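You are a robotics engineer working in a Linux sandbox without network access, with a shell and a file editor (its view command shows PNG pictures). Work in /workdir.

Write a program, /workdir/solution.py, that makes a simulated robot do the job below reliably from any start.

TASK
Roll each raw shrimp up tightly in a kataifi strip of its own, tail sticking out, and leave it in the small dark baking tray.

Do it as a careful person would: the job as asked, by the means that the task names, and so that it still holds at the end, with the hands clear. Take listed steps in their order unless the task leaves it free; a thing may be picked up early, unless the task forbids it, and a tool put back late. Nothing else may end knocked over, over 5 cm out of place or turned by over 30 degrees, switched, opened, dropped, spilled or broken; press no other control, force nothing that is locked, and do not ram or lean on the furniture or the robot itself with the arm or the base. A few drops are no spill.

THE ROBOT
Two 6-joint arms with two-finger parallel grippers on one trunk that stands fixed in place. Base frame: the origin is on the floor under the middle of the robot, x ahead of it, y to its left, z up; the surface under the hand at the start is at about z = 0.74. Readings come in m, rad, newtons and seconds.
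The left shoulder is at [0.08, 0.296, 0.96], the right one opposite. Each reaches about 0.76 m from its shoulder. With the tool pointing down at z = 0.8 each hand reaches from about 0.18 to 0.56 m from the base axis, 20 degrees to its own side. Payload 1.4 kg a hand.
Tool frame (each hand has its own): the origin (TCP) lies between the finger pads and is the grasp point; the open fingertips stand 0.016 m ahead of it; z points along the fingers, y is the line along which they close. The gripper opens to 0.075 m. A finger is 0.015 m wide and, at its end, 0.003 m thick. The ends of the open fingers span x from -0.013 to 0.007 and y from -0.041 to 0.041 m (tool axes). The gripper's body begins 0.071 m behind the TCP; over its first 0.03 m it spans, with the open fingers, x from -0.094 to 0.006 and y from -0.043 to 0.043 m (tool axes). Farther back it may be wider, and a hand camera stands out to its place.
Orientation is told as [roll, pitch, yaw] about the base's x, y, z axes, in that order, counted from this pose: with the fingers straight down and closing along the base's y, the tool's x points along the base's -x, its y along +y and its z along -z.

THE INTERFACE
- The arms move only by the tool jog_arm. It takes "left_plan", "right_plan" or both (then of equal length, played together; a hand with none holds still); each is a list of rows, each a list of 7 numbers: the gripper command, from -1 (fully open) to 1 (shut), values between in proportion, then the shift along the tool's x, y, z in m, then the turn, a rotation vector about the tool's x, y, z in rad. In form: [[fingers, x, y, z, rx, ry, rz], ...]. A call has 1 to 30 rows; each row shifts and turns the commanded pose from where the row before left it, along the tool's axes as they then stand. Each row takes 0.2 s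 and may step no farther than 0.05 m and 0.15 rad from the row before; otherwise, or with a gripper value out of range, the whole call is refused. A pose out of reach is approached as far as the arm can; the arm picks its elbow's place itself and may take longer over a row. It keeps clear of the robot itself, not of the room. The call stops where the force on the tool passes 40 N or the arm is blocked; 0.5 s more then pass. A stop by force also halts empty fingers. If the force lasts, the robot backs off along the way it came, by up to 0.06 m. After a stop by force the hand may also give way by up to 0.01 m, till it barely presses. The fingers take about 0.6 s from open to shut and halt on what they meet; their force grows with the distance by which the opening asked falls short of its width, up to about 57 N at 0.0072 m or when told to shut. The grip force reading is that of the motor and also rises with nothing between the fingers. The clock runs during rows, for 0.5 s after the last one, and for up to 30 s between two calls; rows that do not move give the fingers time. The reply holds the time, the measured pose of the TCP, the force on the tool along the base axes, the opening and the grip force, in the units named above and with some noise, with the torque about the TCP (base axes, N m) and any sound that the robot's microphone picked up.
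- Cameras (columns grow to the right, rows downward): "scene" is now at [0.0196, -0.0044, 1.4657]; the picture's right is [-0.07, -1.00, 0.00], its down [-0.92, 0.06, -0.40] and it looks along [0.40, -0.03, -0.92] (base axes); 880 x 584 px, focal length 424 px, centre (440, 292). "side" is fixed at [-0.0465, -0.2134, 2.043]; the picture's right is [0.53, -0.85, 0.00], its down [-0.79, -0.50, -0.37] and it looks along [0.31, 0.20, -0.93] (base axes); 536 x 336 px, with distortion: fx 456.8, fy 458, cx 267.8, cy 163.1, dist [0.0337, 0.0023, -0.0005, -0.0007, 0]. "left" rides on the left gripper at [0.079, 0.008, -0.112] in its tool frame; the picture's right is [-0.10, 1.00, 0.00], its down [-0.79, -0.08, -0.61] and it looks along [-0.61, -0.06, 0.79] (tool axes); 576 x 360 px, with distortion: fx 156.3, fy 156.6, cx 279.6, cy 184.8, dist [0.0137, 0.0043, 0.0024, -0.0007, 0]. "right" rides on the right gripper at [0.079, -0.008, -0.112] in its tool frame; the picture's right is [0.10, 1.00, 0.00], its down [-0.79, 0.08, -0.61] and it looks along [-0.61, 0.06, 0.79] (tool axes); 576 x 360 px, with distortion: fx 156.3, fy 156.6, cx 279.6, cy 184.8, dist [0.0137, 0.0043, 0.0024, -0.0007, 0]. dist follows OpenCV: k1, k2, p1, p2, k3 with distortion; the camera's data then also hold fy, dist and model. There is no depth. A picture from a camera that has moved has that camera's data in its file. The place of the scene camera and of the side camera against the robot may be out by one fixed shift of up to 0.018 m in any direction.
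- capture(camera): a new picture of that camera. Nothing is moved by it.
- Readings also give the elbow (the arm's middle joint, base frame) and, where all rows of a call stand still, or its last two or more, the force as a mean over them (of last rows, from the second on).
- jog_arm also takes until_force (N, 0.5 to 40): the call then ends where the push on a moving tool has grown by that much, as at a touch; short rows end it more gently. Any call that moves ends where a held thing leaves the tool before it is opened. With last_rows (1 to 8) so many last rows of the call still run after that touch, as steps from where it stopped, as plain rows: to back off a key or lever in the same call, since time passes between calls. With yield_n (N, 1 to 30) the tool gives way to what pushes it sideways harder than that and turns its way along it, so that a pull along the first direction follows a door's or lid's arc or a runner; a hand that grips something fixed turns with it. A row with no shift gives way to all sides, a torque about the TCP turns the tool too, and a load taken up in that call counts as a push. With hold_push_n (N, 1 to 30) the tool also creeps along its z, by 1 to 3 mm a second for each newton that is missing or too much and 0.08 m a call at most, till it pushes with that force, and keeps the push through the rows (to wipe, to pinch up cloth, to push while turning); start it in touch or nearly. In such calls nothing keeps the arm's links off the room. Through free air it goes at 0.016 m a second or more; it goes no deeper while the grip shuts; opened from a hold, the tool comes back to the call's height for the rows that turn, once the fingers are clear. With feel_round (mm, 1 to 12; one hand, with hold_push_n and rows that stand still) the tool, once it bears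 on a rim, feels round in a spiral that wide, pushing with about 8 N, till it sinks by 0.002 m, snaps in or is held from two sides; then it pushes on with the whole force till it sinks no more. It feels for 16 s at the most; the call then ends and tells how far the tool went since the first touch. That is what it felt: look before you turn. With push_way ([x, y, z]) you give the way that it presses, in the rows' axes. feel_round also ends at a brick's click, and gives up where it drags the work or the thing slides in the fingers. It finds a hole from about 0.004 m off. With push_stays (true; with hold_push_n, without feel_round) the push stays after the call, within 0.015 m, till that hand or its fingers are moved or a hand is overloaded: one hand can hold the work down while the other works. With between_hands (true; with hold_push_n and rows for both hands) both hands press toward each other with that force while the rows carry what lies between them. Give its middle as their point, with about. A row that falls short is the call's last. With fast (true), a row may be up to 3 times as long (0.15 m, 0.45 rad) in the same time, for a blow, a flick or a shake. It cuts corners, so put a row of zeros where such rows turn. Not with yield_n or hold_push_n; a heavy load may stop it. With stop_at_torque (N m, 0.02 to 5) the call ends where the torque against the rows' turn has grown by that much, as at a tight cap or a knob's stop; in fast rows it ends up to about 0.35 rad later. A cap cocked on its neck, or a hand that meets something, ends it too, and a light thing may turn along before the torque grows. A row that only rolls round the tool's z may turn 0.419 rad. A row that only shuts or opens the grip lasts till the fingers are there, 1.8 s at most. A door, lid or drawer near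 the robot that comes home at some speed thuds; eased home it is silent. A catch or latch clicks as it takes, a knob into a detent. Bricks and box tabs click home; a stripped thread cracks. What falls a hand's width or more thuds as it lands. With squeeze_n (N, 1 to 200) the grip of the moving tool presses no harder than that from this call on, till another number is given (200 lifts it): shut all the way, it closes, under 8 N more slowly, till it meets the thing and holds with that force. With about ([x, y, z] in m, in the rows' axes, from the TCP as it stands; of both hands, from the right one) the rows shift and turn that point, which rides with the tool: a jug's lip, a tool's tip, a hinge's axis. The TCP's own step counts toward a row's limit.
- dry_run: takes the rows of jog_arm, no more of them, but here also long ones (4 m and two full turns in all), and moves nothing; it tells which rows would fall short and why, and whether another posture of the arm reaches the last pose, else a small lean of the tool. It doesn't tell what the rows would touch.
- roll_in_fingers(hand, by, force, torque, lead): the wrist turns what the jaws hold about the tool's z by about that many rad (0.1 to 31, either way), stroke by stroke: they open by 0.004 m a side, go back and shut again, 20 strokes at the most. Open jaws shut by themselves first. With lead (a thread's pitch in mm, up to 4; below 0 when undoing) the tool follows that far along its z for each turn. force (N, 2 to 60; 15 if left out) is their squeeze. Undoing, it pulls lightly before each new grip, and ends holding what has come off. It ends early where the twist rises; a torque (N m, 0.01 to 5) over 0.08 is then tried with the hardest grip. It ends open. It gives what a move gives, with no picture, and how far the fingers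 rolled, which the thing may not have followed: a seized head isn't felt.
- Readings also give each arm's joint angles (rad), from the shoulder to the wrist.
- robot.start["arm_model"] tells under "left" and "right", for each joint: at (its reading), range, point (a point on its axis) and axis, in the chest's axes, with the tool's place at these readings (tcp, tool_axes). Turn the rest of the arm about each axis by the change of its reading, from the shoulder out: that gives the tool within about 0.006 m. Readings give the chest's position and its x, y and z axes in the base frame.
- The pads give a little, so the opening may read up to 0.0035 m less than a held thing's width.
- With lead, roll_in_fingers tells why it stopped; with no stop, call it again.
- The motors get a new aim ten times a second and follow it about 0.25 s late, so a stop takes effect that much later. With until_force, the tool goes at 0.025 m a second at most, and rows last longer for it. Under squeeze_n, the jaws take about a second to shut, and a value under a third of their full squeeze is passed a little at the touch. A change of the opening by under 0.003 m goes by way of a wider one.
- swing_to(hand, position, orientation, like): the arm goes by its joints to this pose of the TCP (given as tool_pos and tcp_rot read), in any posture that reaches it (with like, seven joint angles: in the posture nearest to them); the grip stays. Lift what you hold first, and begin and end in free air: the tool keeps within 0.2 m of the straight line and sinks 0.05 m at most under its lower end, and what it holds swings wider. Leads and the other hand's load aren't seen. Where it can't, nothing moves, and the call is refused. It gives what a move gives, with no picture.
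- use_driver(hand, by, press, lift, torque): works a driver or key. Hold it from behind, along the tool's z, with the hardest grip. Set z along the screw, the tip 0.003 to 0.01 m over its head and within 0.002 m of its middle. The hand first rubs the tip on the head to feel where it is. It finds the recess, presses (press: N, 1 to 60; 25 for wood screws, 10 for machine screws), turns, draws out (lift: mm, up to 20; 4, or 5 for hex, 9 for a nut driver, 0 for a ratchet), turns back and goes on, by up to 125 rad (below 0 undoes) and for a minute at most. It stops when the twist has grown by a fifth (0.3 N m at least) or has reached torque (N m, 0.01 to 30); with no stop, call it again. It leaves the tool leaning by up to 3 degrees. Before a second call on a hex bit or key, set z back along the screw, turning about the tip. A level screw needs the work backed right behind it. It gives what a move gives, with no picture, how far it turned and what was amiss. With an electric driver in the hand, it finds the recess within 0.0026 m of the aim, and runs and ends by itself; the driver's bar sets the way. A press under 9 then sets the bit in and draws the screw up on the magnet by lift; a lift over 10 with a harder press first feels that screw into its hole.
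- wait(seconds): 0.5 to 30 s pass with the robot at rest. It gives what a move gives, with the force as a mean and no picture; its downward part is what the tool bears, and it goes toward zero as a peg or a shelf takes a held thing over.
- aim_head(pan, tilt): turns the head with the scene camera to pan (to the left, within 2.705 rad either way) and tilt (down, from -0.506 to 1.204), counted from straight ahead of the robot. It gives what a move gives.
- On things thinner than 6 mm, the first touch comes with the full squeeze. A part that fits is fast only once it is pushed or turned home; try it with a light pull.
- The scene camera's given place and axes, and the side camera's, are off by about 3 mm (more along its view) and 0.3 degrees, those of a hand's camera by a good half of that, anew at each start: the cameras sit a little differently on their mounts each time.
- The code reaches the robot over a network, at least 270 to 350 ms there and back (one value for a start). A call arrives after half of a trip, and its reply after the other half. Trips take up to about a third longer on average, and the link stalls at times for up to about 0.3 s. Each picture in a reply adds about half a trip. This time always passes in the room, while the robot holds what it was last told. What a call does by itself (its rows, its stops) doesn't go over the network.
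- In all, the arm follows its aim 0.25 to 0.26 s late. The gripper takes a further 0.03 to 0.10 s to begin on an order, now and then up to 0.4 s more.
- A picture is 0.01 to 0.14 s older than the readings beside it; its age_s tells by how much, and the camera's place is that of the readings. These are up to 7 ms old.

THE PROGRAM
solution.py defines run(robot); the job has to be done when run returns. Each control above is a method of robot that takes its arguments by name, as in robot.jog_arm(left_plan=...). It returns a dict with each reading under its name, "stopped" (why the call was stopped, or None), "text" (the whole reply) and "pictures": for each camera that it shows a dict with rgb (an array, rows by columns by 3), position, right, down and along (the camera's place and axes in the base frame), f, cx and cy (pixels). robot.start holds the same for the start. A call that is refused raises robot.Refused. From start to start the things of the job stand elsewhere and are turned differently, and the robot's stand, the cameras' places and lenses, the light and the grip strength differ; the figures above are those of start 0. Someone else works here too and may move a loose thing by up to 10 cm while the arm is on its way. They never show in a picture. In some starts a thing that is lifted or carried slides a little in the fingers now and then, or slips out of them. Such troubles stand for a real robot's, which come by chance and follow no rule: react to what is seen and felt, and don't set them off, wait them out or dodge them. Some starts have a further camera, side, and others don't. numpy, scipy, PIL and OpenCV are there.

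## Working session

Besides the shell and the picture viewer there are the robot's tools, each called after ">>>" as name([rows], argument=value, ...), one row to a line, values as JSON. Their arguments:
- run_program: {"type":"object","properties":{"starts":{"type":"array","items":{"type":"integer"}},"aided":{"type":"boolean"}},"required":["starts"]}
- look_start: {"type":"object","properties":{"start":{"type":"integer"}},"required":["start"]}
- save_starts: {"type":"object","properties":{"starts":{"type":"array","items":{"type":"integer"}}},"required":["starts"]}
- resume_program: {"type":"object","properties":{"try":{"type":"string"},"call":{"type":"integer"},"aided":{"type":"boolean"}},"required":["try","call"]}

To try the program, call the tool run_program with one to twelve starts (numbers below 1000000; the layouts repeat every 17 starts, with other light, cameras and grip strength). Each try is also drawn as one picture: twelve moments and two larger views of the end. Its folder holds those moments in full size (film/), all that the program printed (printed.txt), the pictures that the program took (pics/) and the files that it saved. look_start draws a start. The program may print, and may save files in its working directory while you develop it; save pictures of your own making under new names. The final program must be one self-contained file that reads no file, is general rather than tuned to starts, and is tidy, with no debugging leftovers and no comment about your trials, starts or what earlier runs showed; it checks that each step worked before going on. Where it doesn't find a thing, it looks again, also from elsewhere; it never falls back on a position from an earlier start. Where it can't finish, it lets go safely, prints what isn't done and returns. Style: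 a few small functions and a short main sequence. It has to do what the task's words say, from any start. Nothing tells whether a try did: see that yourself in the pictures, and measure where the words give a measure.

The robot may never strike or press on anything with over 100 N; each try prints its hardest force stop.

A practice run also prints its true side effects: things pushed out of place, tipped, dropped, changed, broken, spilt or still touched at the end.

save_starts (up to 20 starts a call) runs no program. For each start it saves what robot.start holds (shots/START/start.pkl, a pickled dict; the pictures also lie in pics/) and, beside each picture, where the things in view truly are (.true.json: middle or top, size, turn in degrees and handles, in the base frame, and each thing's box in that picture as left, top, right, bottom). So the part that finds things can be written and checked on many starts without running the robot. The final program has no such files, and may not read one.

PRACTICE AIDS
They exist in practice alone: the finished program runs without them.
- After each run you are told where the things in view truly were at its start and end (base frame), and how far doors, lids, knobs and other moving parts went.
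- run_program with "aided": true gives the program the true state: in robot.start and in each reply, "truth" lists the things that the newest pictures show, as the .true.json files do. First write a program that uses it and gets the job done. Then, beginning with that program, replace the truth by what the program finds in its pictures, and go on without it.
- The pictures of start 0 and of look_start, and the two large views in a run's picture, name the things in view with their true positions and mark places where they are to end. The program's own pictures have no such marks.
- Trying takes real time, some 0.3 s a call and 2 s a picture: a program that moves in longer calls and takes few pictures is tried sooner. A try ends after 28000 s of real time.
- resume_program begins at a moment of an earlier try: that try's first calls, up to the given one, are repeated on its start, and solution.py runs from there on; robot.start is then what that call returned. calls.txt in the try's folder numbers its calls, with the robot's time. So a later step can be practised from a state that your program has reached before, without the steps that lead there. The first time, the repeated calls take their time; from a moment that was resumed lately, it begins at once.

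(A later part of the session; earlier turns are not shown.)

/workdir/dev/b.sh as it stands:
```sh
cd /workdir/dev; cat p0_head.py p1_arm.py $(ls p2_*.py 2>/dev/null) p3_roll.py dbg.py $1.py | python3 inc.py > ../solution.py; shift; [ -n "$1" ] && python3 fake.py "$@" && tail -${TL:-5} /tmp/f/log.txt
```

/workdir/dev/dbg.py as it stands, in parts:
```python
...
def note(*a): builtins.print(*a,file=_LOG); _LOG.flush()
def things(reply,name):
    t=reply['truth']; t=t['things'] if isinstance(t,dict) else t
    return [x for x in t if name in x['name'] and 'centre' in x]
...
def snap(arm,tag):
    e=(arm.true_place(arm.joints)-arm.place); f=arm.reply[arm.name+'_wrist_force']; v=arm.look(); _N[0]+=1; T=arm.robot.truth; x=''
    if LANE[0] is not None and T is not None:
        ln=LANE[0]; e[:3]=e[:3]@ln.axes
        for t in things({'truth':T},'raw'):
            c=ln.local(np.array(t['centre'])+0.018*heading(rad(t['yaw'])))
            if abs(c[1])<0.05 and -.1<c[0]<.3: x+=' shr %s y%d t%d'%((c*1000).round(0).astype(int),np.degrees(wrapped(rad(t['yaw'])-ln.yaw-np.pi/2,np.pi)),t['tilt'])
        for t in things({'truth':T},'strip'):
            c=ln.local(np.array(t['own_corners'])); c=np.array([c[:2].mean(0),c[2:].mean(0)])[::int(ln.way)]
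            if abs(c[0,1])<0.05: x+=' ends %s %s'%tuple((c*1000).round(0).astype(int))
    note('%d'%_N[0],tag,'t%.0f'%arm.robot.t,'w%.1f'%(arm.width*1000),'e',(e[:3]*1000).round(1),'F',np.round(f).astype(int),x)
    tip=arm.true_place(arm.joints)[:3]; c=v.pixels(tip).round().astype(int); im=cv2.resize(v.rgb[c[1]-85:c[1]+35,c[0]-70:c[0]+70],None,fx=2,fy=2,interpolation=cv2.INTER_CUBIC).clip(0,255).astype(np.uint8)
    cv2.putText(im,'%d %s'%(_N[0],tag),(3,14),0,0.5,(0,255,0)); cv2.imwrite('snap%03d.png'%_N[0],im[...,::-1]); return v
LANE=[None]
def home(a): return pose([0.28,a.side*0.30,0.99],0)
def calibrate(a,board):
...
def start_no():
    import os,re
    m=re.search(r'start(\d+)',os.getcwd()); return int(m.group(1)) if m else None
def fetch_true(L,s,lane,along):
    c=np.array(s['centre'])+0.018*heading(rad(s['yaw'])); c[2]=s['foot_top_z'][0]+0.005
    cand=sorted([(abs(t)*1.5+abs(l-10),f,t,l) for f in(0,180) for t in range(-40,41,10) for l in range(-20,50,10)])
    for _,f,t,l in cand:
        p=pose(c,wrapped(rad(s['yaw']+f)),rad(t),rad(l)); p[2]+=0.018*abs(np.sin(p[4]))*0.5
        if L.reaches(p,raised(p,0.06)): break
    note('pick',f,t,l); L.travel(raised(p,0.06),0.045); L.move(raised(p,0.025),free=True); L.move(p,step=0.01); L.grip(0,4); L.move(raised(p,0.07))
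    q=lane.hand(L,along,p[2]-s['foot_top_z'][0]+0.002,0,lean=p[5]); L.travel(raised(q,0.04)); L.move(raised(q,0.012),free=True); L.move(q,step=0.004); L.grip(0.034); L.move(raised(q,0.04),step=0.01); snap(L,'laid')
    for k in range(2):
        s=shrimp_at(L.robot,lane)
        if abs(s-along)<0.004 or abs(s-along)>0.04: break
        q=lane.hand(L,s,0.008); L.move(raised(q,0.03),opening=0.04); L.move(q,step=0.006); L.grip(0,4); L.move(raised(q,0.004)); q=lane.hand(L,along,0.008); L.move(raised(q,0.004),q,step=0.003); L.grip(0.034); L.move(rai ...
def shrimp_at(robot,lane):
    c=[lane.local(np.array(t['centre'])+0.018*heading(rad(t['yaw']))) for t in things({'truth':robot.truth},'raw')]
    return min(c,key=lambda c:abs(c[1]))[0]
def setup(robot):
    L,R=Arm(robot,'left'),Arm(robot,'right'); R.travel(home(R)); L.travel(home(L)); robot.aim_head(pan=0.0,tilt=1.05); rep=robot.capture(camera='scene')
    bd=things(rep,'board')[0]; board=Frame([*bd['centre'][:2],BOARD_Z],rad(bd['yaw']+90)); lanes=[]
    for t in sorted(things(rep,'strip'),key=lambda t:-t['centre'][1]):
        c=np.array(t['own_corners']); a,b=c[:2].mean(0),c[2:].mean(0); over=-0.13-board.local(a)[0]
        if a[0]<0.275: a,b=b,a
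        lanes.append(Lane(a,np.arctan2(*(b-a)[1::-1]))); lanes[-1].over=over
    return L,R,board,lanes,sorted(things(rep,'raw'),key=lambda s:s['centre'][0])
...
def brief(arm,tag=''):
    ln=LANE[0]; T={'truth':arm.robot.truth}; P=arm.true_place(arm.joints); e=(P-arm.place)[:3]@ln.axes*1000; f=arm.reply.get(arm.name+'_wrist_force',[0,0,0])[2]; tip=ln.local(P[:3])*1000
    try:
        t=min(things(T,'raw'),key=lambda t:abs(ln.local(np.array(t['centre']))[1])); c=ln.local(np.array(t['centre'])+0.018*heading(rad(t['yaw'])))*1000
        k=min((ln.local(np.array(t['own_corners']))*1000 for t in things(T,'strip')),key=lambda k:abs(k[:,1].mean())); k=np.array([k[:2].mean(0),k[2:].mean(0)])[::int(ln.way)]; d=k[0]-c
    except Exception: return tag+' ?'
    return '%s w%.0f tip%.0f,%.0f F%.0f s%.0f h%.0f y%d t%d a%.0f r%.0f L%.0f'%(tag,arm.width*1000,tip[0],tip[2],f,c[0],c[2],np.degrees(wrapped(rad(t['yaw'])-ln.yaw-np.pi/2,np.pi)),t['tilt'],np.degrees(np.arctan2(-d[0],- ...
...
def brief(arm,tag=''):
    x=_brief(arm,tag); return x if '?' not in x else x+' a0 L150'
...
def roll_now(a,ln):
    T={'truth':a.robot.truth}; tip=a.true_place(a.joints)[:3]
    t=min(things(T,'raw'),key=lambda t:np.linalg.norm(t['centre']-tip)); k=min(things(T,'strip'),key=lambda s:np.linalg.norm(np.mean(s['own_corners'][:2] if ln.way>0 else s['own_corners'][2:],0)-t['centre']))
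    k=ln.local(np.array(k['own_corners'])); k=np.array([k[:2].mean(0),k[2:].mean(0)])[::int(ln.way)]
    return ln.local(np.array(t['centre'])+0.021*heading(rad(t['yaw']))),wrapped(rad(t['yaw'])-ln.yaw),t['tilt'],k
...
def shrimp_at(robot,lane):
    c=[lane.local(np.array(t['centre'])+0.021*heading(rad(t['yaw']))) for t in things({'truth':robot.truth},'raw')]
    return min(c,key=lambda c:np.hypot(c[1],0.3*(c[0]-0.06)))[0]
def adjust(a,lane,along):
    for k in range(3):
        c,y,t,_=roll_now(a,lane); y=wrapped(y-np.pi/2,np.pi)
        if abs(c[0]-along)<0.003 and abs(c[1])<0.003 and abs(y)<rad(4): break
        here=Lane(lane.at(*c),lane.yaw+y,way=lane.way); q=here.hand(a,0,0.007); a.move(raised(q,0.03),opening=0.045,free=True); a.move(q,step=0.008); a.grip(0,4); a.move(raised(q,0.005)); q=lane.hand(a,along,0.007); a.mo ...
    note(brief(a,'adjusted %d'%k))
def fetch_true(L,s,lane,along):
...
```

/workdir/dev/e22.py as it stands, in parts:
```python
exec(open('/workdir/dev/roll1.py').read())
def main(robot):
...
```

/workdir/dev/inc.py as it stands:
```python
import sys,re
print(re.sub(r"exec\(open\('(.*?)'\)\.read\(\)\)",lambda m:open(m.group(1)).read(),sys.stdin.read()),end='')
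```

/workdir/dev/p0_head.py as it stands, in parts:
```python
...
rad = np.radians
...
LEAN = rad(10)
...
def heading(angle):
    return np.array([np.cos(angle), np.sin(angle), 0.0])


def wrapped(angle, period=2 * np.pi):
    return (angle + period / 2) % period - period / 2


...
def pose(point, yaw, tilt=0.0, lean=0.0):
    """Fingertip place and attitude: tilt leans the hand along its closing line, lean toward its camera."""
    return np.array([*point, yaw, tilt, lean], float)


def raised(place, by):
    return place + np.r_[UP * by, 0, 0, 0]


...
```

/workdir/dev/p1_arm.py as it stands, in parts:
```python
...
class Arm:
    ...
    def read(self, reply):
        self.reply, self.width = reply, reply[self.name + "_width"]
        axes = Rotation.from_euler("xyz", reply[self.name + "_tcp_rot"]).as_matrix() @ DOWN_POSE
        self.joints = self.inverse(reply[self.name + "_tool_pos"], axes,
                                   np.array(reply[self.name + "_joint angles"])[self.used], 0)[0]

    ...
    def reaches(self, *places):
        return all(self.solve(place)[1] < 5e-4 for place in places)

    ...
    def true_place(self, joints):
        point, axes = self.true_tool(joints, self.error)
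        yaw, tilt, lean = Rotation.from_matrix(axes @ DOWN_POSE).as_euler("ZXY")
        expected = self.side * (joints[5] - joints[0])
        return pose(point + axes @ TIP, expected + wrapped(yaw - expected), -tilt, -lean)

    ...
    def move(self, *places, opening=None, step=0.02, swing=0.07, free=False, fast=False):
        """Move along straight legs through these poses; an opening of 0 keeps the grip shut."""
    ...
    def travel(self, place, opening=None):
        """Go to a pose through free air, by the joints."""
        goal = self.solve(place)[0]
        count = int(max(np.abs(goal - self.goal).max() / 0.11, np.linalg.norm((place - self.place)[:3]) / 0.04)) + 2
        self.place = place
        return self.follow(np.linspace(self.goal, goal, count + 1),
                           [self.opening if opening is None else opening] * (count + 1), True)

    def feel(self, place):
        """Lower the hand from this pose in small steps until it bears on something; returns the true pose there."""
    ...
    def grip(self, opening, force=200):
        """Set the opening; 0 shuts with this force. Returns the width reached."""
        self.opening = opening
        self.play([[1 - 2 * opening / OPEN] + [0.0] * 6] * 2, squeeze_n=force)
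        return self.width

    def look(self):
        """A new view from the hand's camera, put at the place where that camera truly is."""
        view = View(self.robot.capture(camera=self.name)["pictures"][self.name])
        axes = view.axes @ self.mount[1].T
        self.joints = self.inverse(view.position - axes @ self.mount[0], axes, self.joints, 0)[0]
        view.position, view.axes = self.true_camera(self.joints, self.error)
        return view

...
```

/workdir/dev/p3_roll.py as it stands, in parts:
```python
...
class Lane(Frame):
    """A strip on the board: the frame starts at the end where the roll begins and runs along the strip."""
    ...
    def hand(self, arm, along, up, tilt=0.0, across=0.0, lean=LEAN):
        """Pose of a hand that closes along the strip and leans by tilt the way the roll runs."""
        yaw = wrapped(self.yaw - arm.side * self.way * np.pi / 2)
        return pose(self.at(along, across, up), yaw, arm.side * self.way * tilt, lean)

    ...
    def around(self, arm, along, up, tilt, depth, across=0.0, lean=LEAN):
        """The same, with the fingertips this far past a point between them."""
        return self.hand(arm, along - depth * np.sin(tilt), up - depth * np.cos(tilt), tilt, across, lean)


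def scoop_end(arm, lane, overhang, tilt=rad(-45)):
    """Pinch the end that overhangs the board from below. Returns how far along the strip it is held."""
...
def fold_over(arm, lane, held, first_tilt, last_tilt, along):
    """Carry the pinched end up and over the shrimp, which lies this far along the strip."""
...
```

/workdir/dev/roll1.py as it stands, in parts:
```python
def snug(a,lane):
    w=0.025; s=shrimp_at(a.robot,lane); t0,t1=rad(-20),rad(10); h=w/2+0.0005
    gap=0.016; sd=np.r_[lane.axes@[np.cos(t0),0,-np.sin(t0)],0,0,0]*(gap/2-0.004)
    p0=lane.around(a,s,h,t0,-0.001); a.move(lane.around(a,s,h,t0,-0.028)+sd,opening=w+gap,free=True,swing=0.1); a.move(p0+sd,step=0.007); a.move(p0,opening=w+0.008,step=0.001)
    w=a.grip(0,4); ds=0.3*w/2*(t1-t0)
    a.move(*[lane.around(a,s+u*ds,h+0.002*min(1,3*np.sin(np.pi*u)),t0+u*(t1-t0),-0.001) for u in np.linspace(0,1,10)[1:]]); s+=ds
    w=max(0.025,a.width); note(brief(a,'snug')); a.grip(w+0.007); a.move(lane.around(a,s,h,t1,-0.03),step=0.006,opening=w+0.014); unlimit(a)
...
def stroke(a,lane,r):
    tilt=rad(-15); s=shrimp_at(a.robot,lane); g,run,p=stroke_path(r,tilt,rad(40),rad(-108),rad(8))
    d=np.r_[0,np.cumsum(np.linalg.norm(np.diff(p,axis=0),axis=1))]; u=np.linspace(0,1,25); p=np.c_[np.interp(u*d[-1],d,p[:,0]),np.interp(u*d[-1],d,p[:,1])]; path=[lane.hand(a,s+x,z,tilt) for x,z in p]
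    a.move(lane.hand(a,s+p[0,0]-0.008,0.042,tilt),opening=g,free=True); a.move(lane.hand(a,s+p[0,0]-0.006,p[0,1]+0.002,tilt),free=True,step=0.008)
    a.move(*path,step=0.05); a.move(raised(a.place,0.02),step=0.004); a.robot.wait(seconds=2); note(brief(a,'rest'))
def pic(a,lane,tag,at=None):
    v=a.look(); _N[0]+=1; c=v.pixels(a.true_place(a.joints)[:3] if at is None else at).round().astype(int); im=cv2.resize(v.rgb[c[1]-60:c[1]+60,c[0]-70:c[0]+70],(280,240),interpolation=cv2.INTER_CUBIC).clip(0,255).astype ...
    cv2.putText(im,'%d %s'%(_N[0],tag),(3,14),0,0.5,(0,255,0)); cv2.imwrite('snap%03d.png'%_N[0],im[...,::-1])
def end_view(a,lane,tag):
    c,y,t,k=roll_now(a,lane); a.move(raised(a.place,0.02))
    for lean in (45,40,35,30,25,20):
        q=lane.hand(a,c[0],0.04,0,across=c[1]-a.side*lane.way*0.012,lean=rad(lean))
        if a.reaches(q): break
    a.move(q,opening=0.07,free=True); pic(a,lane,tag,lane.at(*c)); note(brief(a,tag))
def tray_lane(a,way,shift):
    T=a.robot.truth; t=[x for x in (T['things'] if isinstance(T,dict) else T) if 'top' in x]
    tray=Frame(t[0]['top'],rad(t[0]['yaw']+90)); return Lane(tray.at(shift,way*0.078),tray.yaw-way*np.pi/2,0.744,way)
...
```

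View /workdir/v/a.png

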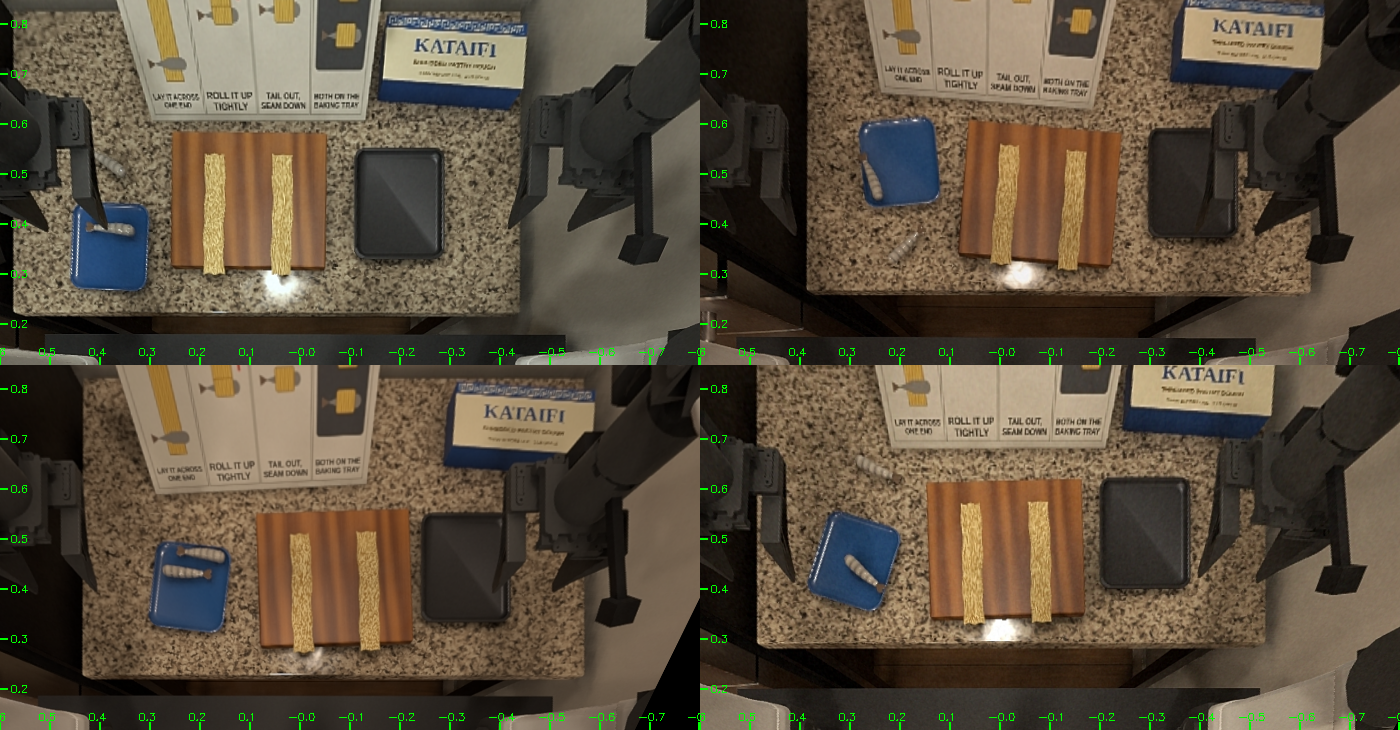

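```bash
cd /workdir; python3 - <<'E'
p='dev/dbg.py'; s=open(p).read()
s=s.replace('''def fetch_true(L,s,lane,along):
    c=np.array(s['centre'])+0.021*heading(rad(s['yaw'])); c[2]=s['foot_top_z'][0]+0.004
    cand=sorted([(abs(t)*1.5+abs(l-10),f,t,l) for f in(0,180) for t in range(-40,41,10) for l in range(-20,50,10)])
    for _,f,t,l in cand:
        p=pose(c,wrapped(rad(s['yaw']+f)),rad(t),rad(l)); p[2]+=0.018*abs(np.sin(p[4]))*0.5
        if L.reaches(p,raised(p,0.06)): break
    L.travel(raised(p,0.06),0.06); L.move''','''def fetch_true(L,s,lane,along):
  for k in range(3):
    c=np.array(s['centre'])+0.021*heading(rad(s['yaw'])); c[2]=s['foot_top_z'][0]+0.004
    cand=sorted([(abs(t)*1.5+abs(l-10),f,t,l) for f in(0,180) for t in range(-40,41,10) for l in range(-20,50,10)])
    for _,f,t,l in cand:
        p=pose(c,wrapped(rad(s['yaw']+f)),rad(t),rad(l)); p[2]+=0.018*abs(np.sin(p[4]))*0.5
        if L.reaches(p,raised(p,0.06)): break
    L.travel(raised(p,0.06),0.06); L.look(); now=min(things({'truth':L.robot.truth},'raw'),key=lambda t:np.linalg.norm(np.array(t['centre'])-s['centre']))
    if np.linalg.norm(np.array(now['centre'])-s['centre'])<0.003: break
    s=now
  if 1:
    L.move''')
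open(p,'w').write(s)
E
cat >> dev/roll1.py <<'E'
def set_down(a,wall,r,t1,d):
    a.move(wall.around(a,r+0.004,r+0.003,t1,d),wall.around(a,r,r+0.002,t1,d),wall.around(a,r,r,t1,d),step=0.006)
def let_go(a,wall,r,t1,d):
    a.grip(a.width+0.006); a.move(wall.around(a,r,r,t1,-0.022),step=0.008)
def to_wall(a,lane,wall,r,t0,t1,tail):
    c,y,t,k=roll_now(a,lane); here=Lane(lane.at(*c),lane.yaw+0.5*wrapped(y-np.pi/2,np.pi),way=lane.way); d=0.001; sd=0.004
    a.move(here.around(a,sd,r,t0,-0.028),opening=0.044,free=True); a.move(here.around(a,sd,r,t0,d),step=0.007); a.move(here.around(a,0,r,t0,d),opening=0.034,step=0.001); a.grip(0,4); r=a.width/2+0.001
    a.move(*[here.around(a,u*r*(t1-t0),r,t0+u*(t1-t0),d) for u in np.linspace(0,1,6)[1:]]); note(brief(a,'pinched'))
    a.move(here.around(a,0.04,0.05,0,d),here.around(a,0.05,tail+0.02,0,d)); LANE[0]=wall
    a.travel(wall.around(a,tail+0.055,tail+0.04,0,d)); a.move(wall.around(a,0.07,0.04,t1,d),wall.around(a,r+0.014,r+0.008,t1,d),free=True,step=0.012)
    c=roll_now(a,wall)[0]; e=c-[r+0.014,0,r+0.008]; note(brief(a,'over tray'),(e*1000).round()); a.error[6:8]+=(wall.axes@(e*[1,0,0]))[:2]; a.place=a.true_place(a.goal); wall.point+=wall.axes[:,1]*e[1]
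    set_down(a,wall,r,t1,d); let_go(a,wall,r,t1,d); note(brief(a,'left')); pic(a,wall,'set'); return r
def cycle(a,wall,r,t0,t1,k,show):
    d=-0.001; s=r+0.001; sd=0.004; w=2*r+0.014
    def at(t,depth,side=0.0,fw=0.0,up=0.0): return wall.around(a,s+fw+side*np.cos(t),r+up-side*np.sin(t),t,depth)
    a.move(at(t0,-0.02,sd),opening=w,free=True,swing=0.14); a.move(at(t0,d,sd),step=0.007); x=' '.join(brief(a,'in').split()[2:4]); a.move(at(t0,d),opening=w-0.008,step=0.002); a.grip(0,4); g=a.width
    if g<0.02: note('empty',brief(a)); a.grip(w); return r
    r=g/2+0.001; a.move(*[at(t0+u*(t1-t0),d,0,k*u*r*(t1-t0),(1-k)*0.002) for u in np.linspace(0,1,8)[1:]],at(t1,d,0,k*r*(t1-t0),0.003),swing=0.2); set_down(a,wall,r,t1,d); y=brief(a).split()[-1]
    let_go(a,wall,r,t1,d); note(x,'g%.1f'%(g*1000),y,'|',' '.join(brief(a).split()[3:]))
    if show: pic(a,wall,'turned')
    return r
E
cat > dev/e23.py <<'E'
exec(open('/workdir/dev/roll1.py').read())
def main(robot):
    n=start_no() or 12; i=[12,6,32,24,46,23,40,41].index(n); sc=rad({12:-45,6:-28,15:-45,7:-35}[n%17]); t0=rad([-5,-15][i%2]); roll=[1.0,0.3][i//2%2]; stroked=i<2
    L,R,board,lanes,shr=setup(robot); wall=tray_lane(R,1,-0.01); lane=min(lanes,key=lambda l:abs(l.point[1])); c=np.array(min(things({'truth':robot.truth},'strip'),key=lambda t:abs(t['centre'][1]))['own_corners']); p,q=c[:2].mean(0),c[2:].mean(0)
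    over=lane.over; LANE[0]=lane=Lane(p,np.arctan2(*(q-p)[1::-1])); calibrate(L,board); fetch_true(L,shr[0],lane,0.066); adjust(L,lane,0.066); L.travel(home(L))
    a=R; calibrate(a,board); q=wall.hand(a,0.05,0.008); a.travel(raised(q,0.05),0.002); a.move(raised(q,0.02),free=True); z=a.feel(q)[2]-0.744-0.0075*np.sin(LEAN); wall.point[2]+=z; note('tray z',round(z*1000,1),'t0',round(np.degrees(t0)),'roll',roll,'stroked',stroked); a.move(raised(q,0.08))
    held,tilt=scoop_end(a,lane,over,sc); fold_over(a,lane,held,tilt,rad(-10),shrimp_at(robot,lane)); note(brief(a,'folded'))
    if stroked: snug(a,lane); stroke(a,lane,0.013)
    r=to_wall(a,lane,wall,0.0135,rad(-20),rad(25),0.115 if stroked else 0.16)
    for k in range(15):
        left=roll_now(a,wall); left=left[3][1,0]-left[0][0]
        if left<0.008: break
        t1=rad(42); r=cycle(a,wall,r,t0,min(t1,max(rad(15),t0+left/r)),roll,k in(0,2,5,8))
    end_view(a,wall,'end')
E
TL=2 sh dev/b.sh e23 12 | cut -c1-200
```

```text
12 time 585.4000000000003
tip16,10 F1 g20.0 L184,141,41 | s-464,-0,33 y83 t0 a268 r184 o-90 L184,141,41
end w70 tip-464,38 F1 s-464,-0,33 y83 t0 a268 r184 o-90 L184,141,41
```

>>> run_program(starts=[12,6,32,24,46,23,40,41], aided=true)

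```text
start 12: the program ran to its end; ended at 385 s after 181 calls; force stops 1, the hardest at 49 N; side effects: none; picture: runs/031_start12/film.png
truly, at the start (base frame, m): small dark baking tray top [0.44, -0.185, 0.744], turned -90.0 degrees; buttered kataifi strip middle [0.413, 0.173, 0.763], its own corners [[0.298, 0.193, 0.761], [0.297, 0.153, 0.761], [0.528, 0.155, 0.763], [0.529, 0.191, 0.763]], 100% lying open; buttered kataifi strip middle [0.412, 0.043, 0.763], its own corners [[0.296, 0.063, 0.761], [0.298, 0.026, 0.761], [0.525, 0.023, 0.763], [0.528, 0.062, 0.763]], 100% lying open; straightened raw shrimp middle [0.524, 0.391, 0.75], turned -124.0 degrees; straightened raw shrimp middle [0.39, 0.378, 0.755], turned -96.0 degrees; blue shrimp dish middle [0.356, 0.381, 0.746], turned -92.0 degrees; pastry board middle [0.443, 0.108, 0.751], turned -91.0 degrees; small dark baking tray middle [0.44, -0.185, 0.747], turned -90.0 degrees; recipe leaflet middle [0.704, 0.091, 0.873], turned -90.0 degrees
truly, at the end (base frame, m): small dark baking tray top [0.44, -0.18, 0.744], turned -90.0 degrees; buttered kataifi strip middle [0.413, 0.173, 0.763], its own corners [[0.298, 0.193, 0.761], [0.297, 0.153, 0.761], [0.528, 0.155, 0.763], [0.529, 0.19, 0.763]], 100% lying open; buttered kataifi strip middle [0.417, -0.116, 0.761], its own corners [[0.443, -0.127, 0.767], [0.406, -0.13, 0.768], [0.398, -0.122, 0.745], [0.436, -0.114, 0.745]], 22% lying open; straightened raw shrimp middle [0.524, 0.391, 0.75], turned -124.0 degrees; straightened raw shrimp middle [0.439, -0.11, 0.762], turned -170.0 degrees; small dark baking tray middle [0.44, -0.18, 0.747], turned -90.0 degrees; pastry board middle [0.443, 0.108, 0.751],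 turned -91.0 degrees; blue shrimp dish middle [0.356, 0.381, 0.746], turned -92.0 degrees; sealed dough carton middle [0.7, -0.278, 0.765], turned -94.0 degrees; recipe leaflet middle [0.704, 0.091, 0.873], turned -90.0 degrees

start 6: the program ran to its end; ended at 421 s after 198 calls; force stops 10, the hardest at 59 N; side effects: kw tray was pushed out of place; kw board was pushed out of place; picture: runs/031_start6/film.png
truly, at the start (base frame, m): small dark baking tray top [0.44, -0.335, 0.744], turned -90.0 degrees; buttered kataifi strip middle [0.383, -0.012, 0.763], its own corners [[0.268, 0.004, 0.761], [0.269, -0.036, 0.761], [0.499, -0.025, 0.763], [0.498, 0.011, 0.763]], 100% lying open; buttered kataifi strip middle [0.388, -0.141, 0.763], its own corners [[0.271, -0.127, 0.761], [0.275, -0.164, 0.761], [0.502, -0.156, 0.763], [0.503, -0.117, 0.763]], 100% lying open; straightened raw shrimp middle [0.428, 0.214, 0.755], turned 86.0 degrees; straightened raw shrimp middle [0.466, 0.187, 0.755], turned -100.0 degrees; pastry board middle [0.417, -0.076, 0.751], turned -88.0 degrees; blue shrimp dish middle [0.402, 0.21, 0.746], turned -97.0 degrees; small dark baking tray middle [0.44, -0.335, 0.747], turned -90.0 degrees; recipe leaflet middle [0.697, 0.074, 0.873], turned -87.0 degrees
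truly, at the end (base frame, m): small dark baking tray top [0.42, -0.431, 0.744], turned -96.0 degrees; buttered kataifi strip middle [0.496, -0.157, 0.767], its own corners [[0.463, -0.178, 0.772], [0.477, -0.209, 0.781], [0.509, -0.157, 0.763], [0.51, -0.121, 0.763]], 62% lying open; buttered kataifi strip middle [0.385, -0.256, 0.763], its own corners [[0.272, -0.225, 0.761], [0.27, -0.262, 0.761], [0.496, -0.286, 0.763], [0.502, -0.248, 0.763]], 100% lying open; straightened raw shrimp middle [0.373, 0.23, 0.755], turned 71.0 degrees; straightened raw shrimp middle [0.465, 0.187, 0.755], turned -102.0 degrees; small dark baking tray middle [0.42, -0.431, 0.747], turned -96.0 degrees; pastry board middle [0.423, -0.195, 0.751], turned -96.0 degrees; blue shrimp dish middle [0.402, 0.21, 0.746], turned -97.0 degrees; sealed dough carton middle [0.7, -0.428, 0.765], turned -94.0 degrees

start 32: the program ran to its end; ended at 381 s after 182 calls; force stops 1, the hardest at 65 N; side effects: none; picture: runs/031_start32/film.png
truly, at the start (base frame, m): small dark baking tray top [0.49, -0.285, 0.744], turned -90.0 degrees; buttered kataifi strip middle [0.424, 0.05, 0.763], its own corners [[0.308, 0.066, 0.761], [0.309, 0.026, 0.761], [0.54, 0.036, 0.763], [0.539, 0.072, 0.763]], 100% lying open; buttered kataifi strip middle [0.427, -0.08, 0.763], its own corners [[0.311, -0.064, 0.761], [0.314, -0.101, 0.761], [0.541, -0.095, 0.763], [0.543, -0.056, 0.763]], 100% lying open; straightened raw shrimp middle [0.409, 0.26, 0.755], turned 48.0 degrees; straightened raw shrimp middle [0.615, 0.235, 0.75], turned 66.0 degrees; pastry board middle [0.457, -0.014, 0.751], turned -88.0 degrees; blue shrimp dish middle [0.437, 0.282, 0.746], turned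 -107.0 degrees; small dark baking tray middle [0.49, -0.285, 0.747], turned -90.0 degrees
truly, at the end (base frame, m): small dark baking tray top [0.49, -0.282, 0.744], turned -90.0 degrees; buttered kataifi strip middle [0.506, -0.257, 0.751], its own corners [[0.543, -0.231, 0.745], [0.509, -0.242, 0.748], [0.462, -0.344, 0.745], [0.497, -0.352, 0.746]], 78% lying open; buttered kataifi strip middle [0.427, -0.08, 0.763], its own corners [[0.311, -0.064, 0.761], [0.314, -0.101, 0.761], [0.541, -0.095, 0.763], [0.543, -0.056, 0.763]], 100% lying open; straightened raw shrimp middle [0.541, -0.215, 0.757], turned -168.0 degrees; straightened raw shrimp middle [0.615, 0.235, 0.75], turned 66.0 degrees; small dark baking tray middle [0.49, -0.282, 0.747], turned -90.0 degrees; pastry board middle [0.457, -0.014, 0.751], turned -88.0 degrees; sealed dough carton middle [0.75, -0.378, 0.765], turned -94.0 degrees; blue shrimp dish middle [0.437, 0.282, 0.746], turned -107.0 degrees; recipe leaflet middle [0.759, 0.0, 0.873], turned -90.0 degrees

start 24: the program ran to its end; ended at 370 s after 174 calls; force stops 0; side effects: none; picture: runs/031_start24/film.png
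truly, at the start (base frame, m): small dark baking tray top [0.49, -0.385, 0.744], turned -90.0 degrees; buttered kataifi strip middle [0.439, -0.016, 0.763], its own corners [[0.325, 0.013, 0.761], [0.322, -0.027, 0.761], [0.552, -0.042, 0.763], [0.555, -0.006, 0.763]], 100% lying open; buttered kataifi strip middle [0.428, -0.145, 0.763], its own corners [[0.314, -0.117, 0.761], [0.314, -0.154, 0.761], [0.54, -0.172, 0.763], [0.545, -0.134, 0.763]], 100% lying open; straightened raw shrimp middle [0.498, 0.246, 0.756], turned -158.0 degrees; straightened raw shrimp middle [0.368, 0.177, 0.75], turned 135.0 degrees; pastry board middle [0.464, -0.083, 0.751], turned -95.0 degrees; blue shrimp dish middle [0.529, 0.192, 0.746], turned -85.0 degrees; small dark baking tray middle [0.49, -0.385, 0.747], turned -90.0 degrees
truly, at the end (base frame, m): small dark baking tray top [0.49, -0.376, 0.744], turned -90.0 degrees; buttered kataifi strip middle [0.51, -0.374, 0.751], its own corners [[0.549, -0.305, 0.751], [0.529, -0.3, 0.756], [0.477, -0.475, 0.757], [0.513, -0.475, 0.754]], 87% lying open; buttered kataifi strip middle [0.428, -0.145, 0.763], its own corners [[0.314, -0.117, 0.761], [0.313, -0.154, 0.761], [0.54, -0.172, 0.763], [0.545, -0.134, 0.763]], 100% lying open; straightened raw shrimp middle [0.498, 0.246, 0.756], turned -158.0 degrees; straightened raw shrimp middle [0.45, -0.337, 0.754], turned -30.0 degrees; small dark baking tray middle [0.49, -0.376, 0.747], turned -90.0 degrees; pastry board middle [0.464, -0.083, 0.751], turned -95.0 degrees; sealed dough carton middle [0.75, -0.478, 0.765], turned -94.0 degrees; blue shrimp dish middle [0.529, 0.192, 0.746], turned -85.0 degrees

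start 46: the program ran to its end; ended at 411 s after 191 calls; force stops 1, the hardest at 47 N; side effects: none; picture: runs/031_start46/film.png
truly, at the start (base frame, m): small dark baking tray top [0.44, -0.185, 0.744], turned -90.0 degrees; buttered kataifi strip middle [0.413, 0.173, 0.763], its own corners [[0.298, 0.193, 0.761], [0.297, 0.153, 0.761], [0.528, 0.155, 0.763], [0.529, 0.191, 0.763]], 100% lying open; buttered kataifi strip middle [0.412, 0.043, 0.763], its own corners [[0.296, 0.063, 0.761], [0.298, 0.026, 0.761], [0.525, 0.023, 0.763], [0.528, 0.062, 0.763]], 100% lying open; straightened raw shrimp middle [0.524, 0.391, 0.75], turned -124.0 degrees; straightened raw shrimp middle [0.39, 0.378, 0.755], turned -96.0 degrees; pastry board middle [0.443, 0.108, 0.751], turned -91.0 degrees; blue shrimp dish middle [0.356, 0.381, 0.746], turned -92.0 degrees; small dark baking tray middle [0.44, -0.185, 0.747], turned -90.0 degrees
truly, at the end (base frame, m): small dark baking tray top [0.44, -0.184, 0.744], turned -90.0 degrees; buttered kataifi strip middle [0.413, 0.173, 0.763], its own corners [[0.298, 0.193, 0.761], [0.297, 0.153, 0.761], [0.528, 0.155, 0.763], [0.529, 0.191, 0.763]], 100% lying open; buttered kataifi strip middle [0.42, -0.12, 0.761], its own corners [[0.441, -0.106, 0.757], [0.405, -0.113, 0.757], [0.404, -0.127, 0.745], [0.441, -0.117, 0.745]], 23% lying open; straightened raw shrimp middle [0.524, 0.391, 0.75], turned -124.0 degrees; straightened raw shrimp middle [0.437, -0.122, 0.761], turned -172.0 degrees; small dark baking tray middle [0.44, -0.184, 0.747], turned -90.0 degrees; pastry board middle [0.443, 0.108, 0.751], turned -91.0 degrees; blue shrimp dish middle [0.356, 0.381, 0.746], turned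 -92.0 degrees; sealed dough carton middle [0.7, -0.278, 0.765], turned -94.0 degrees; recipe leaflet middle [0.704, 0.091, 0.873], turned -90.0 degrees

start 23: the program ran to its end; ended at 376 s after 171 calls; force stops 0; side effects: none; picture: runs/031_start23/film.png
truly, at the start (base frame, m): small dark baking tray top [0.44, -0.335, 0.744], turned -90.0 degrees; buttered kataifi strip middle [0.383, -0.012, 0.763], its own corners [[0.268, 0.004, 0.761], [0.269, -0.036, 0.761], [0.499, -0.025, 0.763], [0.498, 0.011, 0.763]], 100% lying open; buttered kataifi strip middle [0.388, -0.141, 0.763], its own corners [[0.271, -0.127, 0.761], [0.275, -0.164, 0.761], [0.502, -0.156, 0.763], [0.503, -0.117, 0.763]], 100% lying open; straightened raw shrimp middle [0.428, 0.214, 0.755], turned 86.0 degrees; straightened raw shrimp middle [0.466, 0.187, 0.755], turned -100.0 degrees; pastry board middle [0.417, -0.076, 0.751], turned -88.0 degrees; blue shrimp dish middle [0.402, 0.21, 0.746], turned -97.0 degrees; small dark baking tray middle [0.44, -0.335, 0.747], turned -90.0 degrees; recipe leaflet middle [0.697, 0.074, 0.873], turned -87.0 degrees
truly, at the end (base frame, m): small dark baking tray top [0.442, -0.341, 0.744], turned -90.0 degrees; buttered kataifi strip middle [0.432, -0.273, 0.761], its own corners [[0.453, -0.277, 0.771], [0.419, -0.262, 0.762], [0.413, -0.27, 0.745], [0.448, -0.271, 0.745]], 22% lying open; buttered kataifi strip middle [0.39, -0.141, 0.763], its own corners [[0.275, -0.125, 0.761], [0.278, -0.162, 0.761], [0.504, -0.157, 0.763], [0.506, -0.119, 0.763]], 100% lying open; straightened raw shrimp middle [0.347, 0.235, 0.755], turned 57.0 degrees; straightened raw shrimp middle [0.447, -0.278, 0.76],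 turned -180.0 degrees; small dark baking tray middle [0.442, -0.341, 0.747], turned -90.0 degrees; pastry board middle [0.419, -0.076, 0.751], turned -88.0 degrees; blue shrimp dish middle [0.401, 0.211, 0.746], turned -97.0 degrees; sealed dough carton middle [0.7, -0.428, 0.765], turned -94.0 degrees; recipe leaflet middle [0.697, 0.074, 0.873], turned -87.0 degrees

start 40: the program ran to its end; ended at 428 s after 208 calls; force stops 0; side effects: none; picture: runs/031_start40/film.png
truly, at the start (base frame, m): small dark baking tray top [0.44, -0.335, 0.744], turned -90.0 degrees; buttered kataifi strip middle [0.383, -0.012, 0.763], its own corners [[0.268, 0.004, 0.761], [0.269, -0.036, 0.761], [0.499, -0.025, 0.763], [0.498, 0.011, 0.763]], 100% lying open; buttered kataifi strip middle [0.388, -0.141, 0.763], its own corners [[0.271, -0.127, 0.761], [0.275, -0.164, 0.761], [0.502, -0.156, 0.763], [0.503, -0.117, 0.763]], 100% lying open; straightened raw shrimp middle [0.428, 0.214, 0.755], turned 86.0 degrees; straightened raw shrimp middle [0.466, 0.187, 0.755], turned -100.0 degrees; blue shrimp dish middle [0.402, 0.21, 0.746], turned -97.0 degrees; pastry board middle [0.417, -0.076, 0.751], turned -88.0 degrees; small dark baking tray middle [0.44, -0.335, 0.747], turned -90.0 degrees; recipe leaflet middle [0.697, 0.074, 0.873], turned -87.0 degrees
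truly, at the end (base frame, m): small dark baking tray top [0.44, -0.333, 0.744], turned -90.0 degrees; buttered kataifi strip middle [0.444, -0.313, 0.751], its own corners [[0.473, -0.284, 0.748], [0.441, -0.287, 0.763], [0.412, -0.406, 0.745], [0.448, -0.408, 0.745]], 78% lying open; buttered kataifi strip middle [0.391, -0.141, 0.763], its own corners [[0.275, -0.125, 0.761], [0.278, -0.162, 0.761], [0.505, -0.157, 0.763], [0.507, -0.118, 0.763]], 100% lying open; straightened raw shrimp middle [0.47, -0.268, 0.756], turned 178.0 degrees; straightened raw shrimp middle [0.466, 0.187, 0.755], turned -100.0 degrees; small dark baking tray middle [0.44, -0.333, 0.747], turned -90.0 degrees; pastry board middle [0.42, -0.076, 0.751], turned -88.0 degrees; sealed dough carton middle [0.7, -0.428, 0.765], turned -94.0 degrees; blue shrimp dish middle [0.402, 0.21, 0.746], turned -97.0 degrees; recipe leaflet middle [0.697, 0.074, 0.873], turned -87.0 degrees

start 41: the program ran to its end; ended at 189 s after 87 calls; force stops 1, the hardest at 48 N; side effects: none; picture: runs/031_start41/film.png
truly, at the start (base frame, m): small dark baking tray top [0.49, -0.385, 0.744], turned -90.0 degrees; buttered kataifi strip middle [0.439, -0.016, 0.763], its own corners [[0.325, 0.013, 0.761], [0.322, -0.027, 0.761], [0.552, -0.042, 0.763], [0.555, -0.006, 0.763]], 100% lying open; buttered kataifi strip middle [0.428, -0.145, 0.763], its own corners [[0.314, -0.117, 0.761], [0.314, -0.154, 0.761], [0.54, -0.172, 0.763], [0.545, -0.134, 0.763]], 100% lying open; straightened raw shrimp middle [0.498, 0.246, 0.756], turned -158.0 degrees; straightened raw shrimp middle [0.368, 0.177, 0.75], turned 135.0 degrees; pastry board middle [0.464, -0.083, 0.751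], turned -95.0 degrees; small dark baking tray middle [0.49, -0.385, 0.747], turned -90.0 degrees; blue shrimp dish middle [0.529, 0.192, 0.746], turned -85.0 degrees
truly, at the end (base frame, m): small dark baking tray top [0.49, -0.385, 0.744], turned -90.0 degrees; buttered kataifi strip middle [0.454, -0.015, 0.763], its own corners [[0.342, 0.018, 0.759], [0.337, -0.021, 0.76], [0.566, -0.046, 0.763], [0.571, -0.01, 0.763]], 100% lying open; buttered kataifi strip middle [0.438, -0.143, 0.763], its own corners [[0.325, -0.11, 0.761], [0.323, -0.148, 0.761], [0.548, -0.176, 0.763], [0.555, -0.137, 0.763]], 100% lying open; straightened raw shrimp middle [0.498, 0.246, 0.756], turned -158.0 degrees; straightened raw shrimp middle [0.471, -0.32, 0.754], turned 5.0 degrees; small dark baking tray middle [0.49, -0.385, 0.747], turned -90.0 degrees; pastry board middle [0.474, -0.083, 0.751], turned -96.0 degrees; sealed dough carton middle [0.75, -0.478, 0.765], turned -94.0 degrees; blue shrimp dish middle [0.529, 0.192, 0.746], turned -85.0 degrees; recipe leaflet middle [0.751, 0.014, 0.873], turned -94.0 degrees
```

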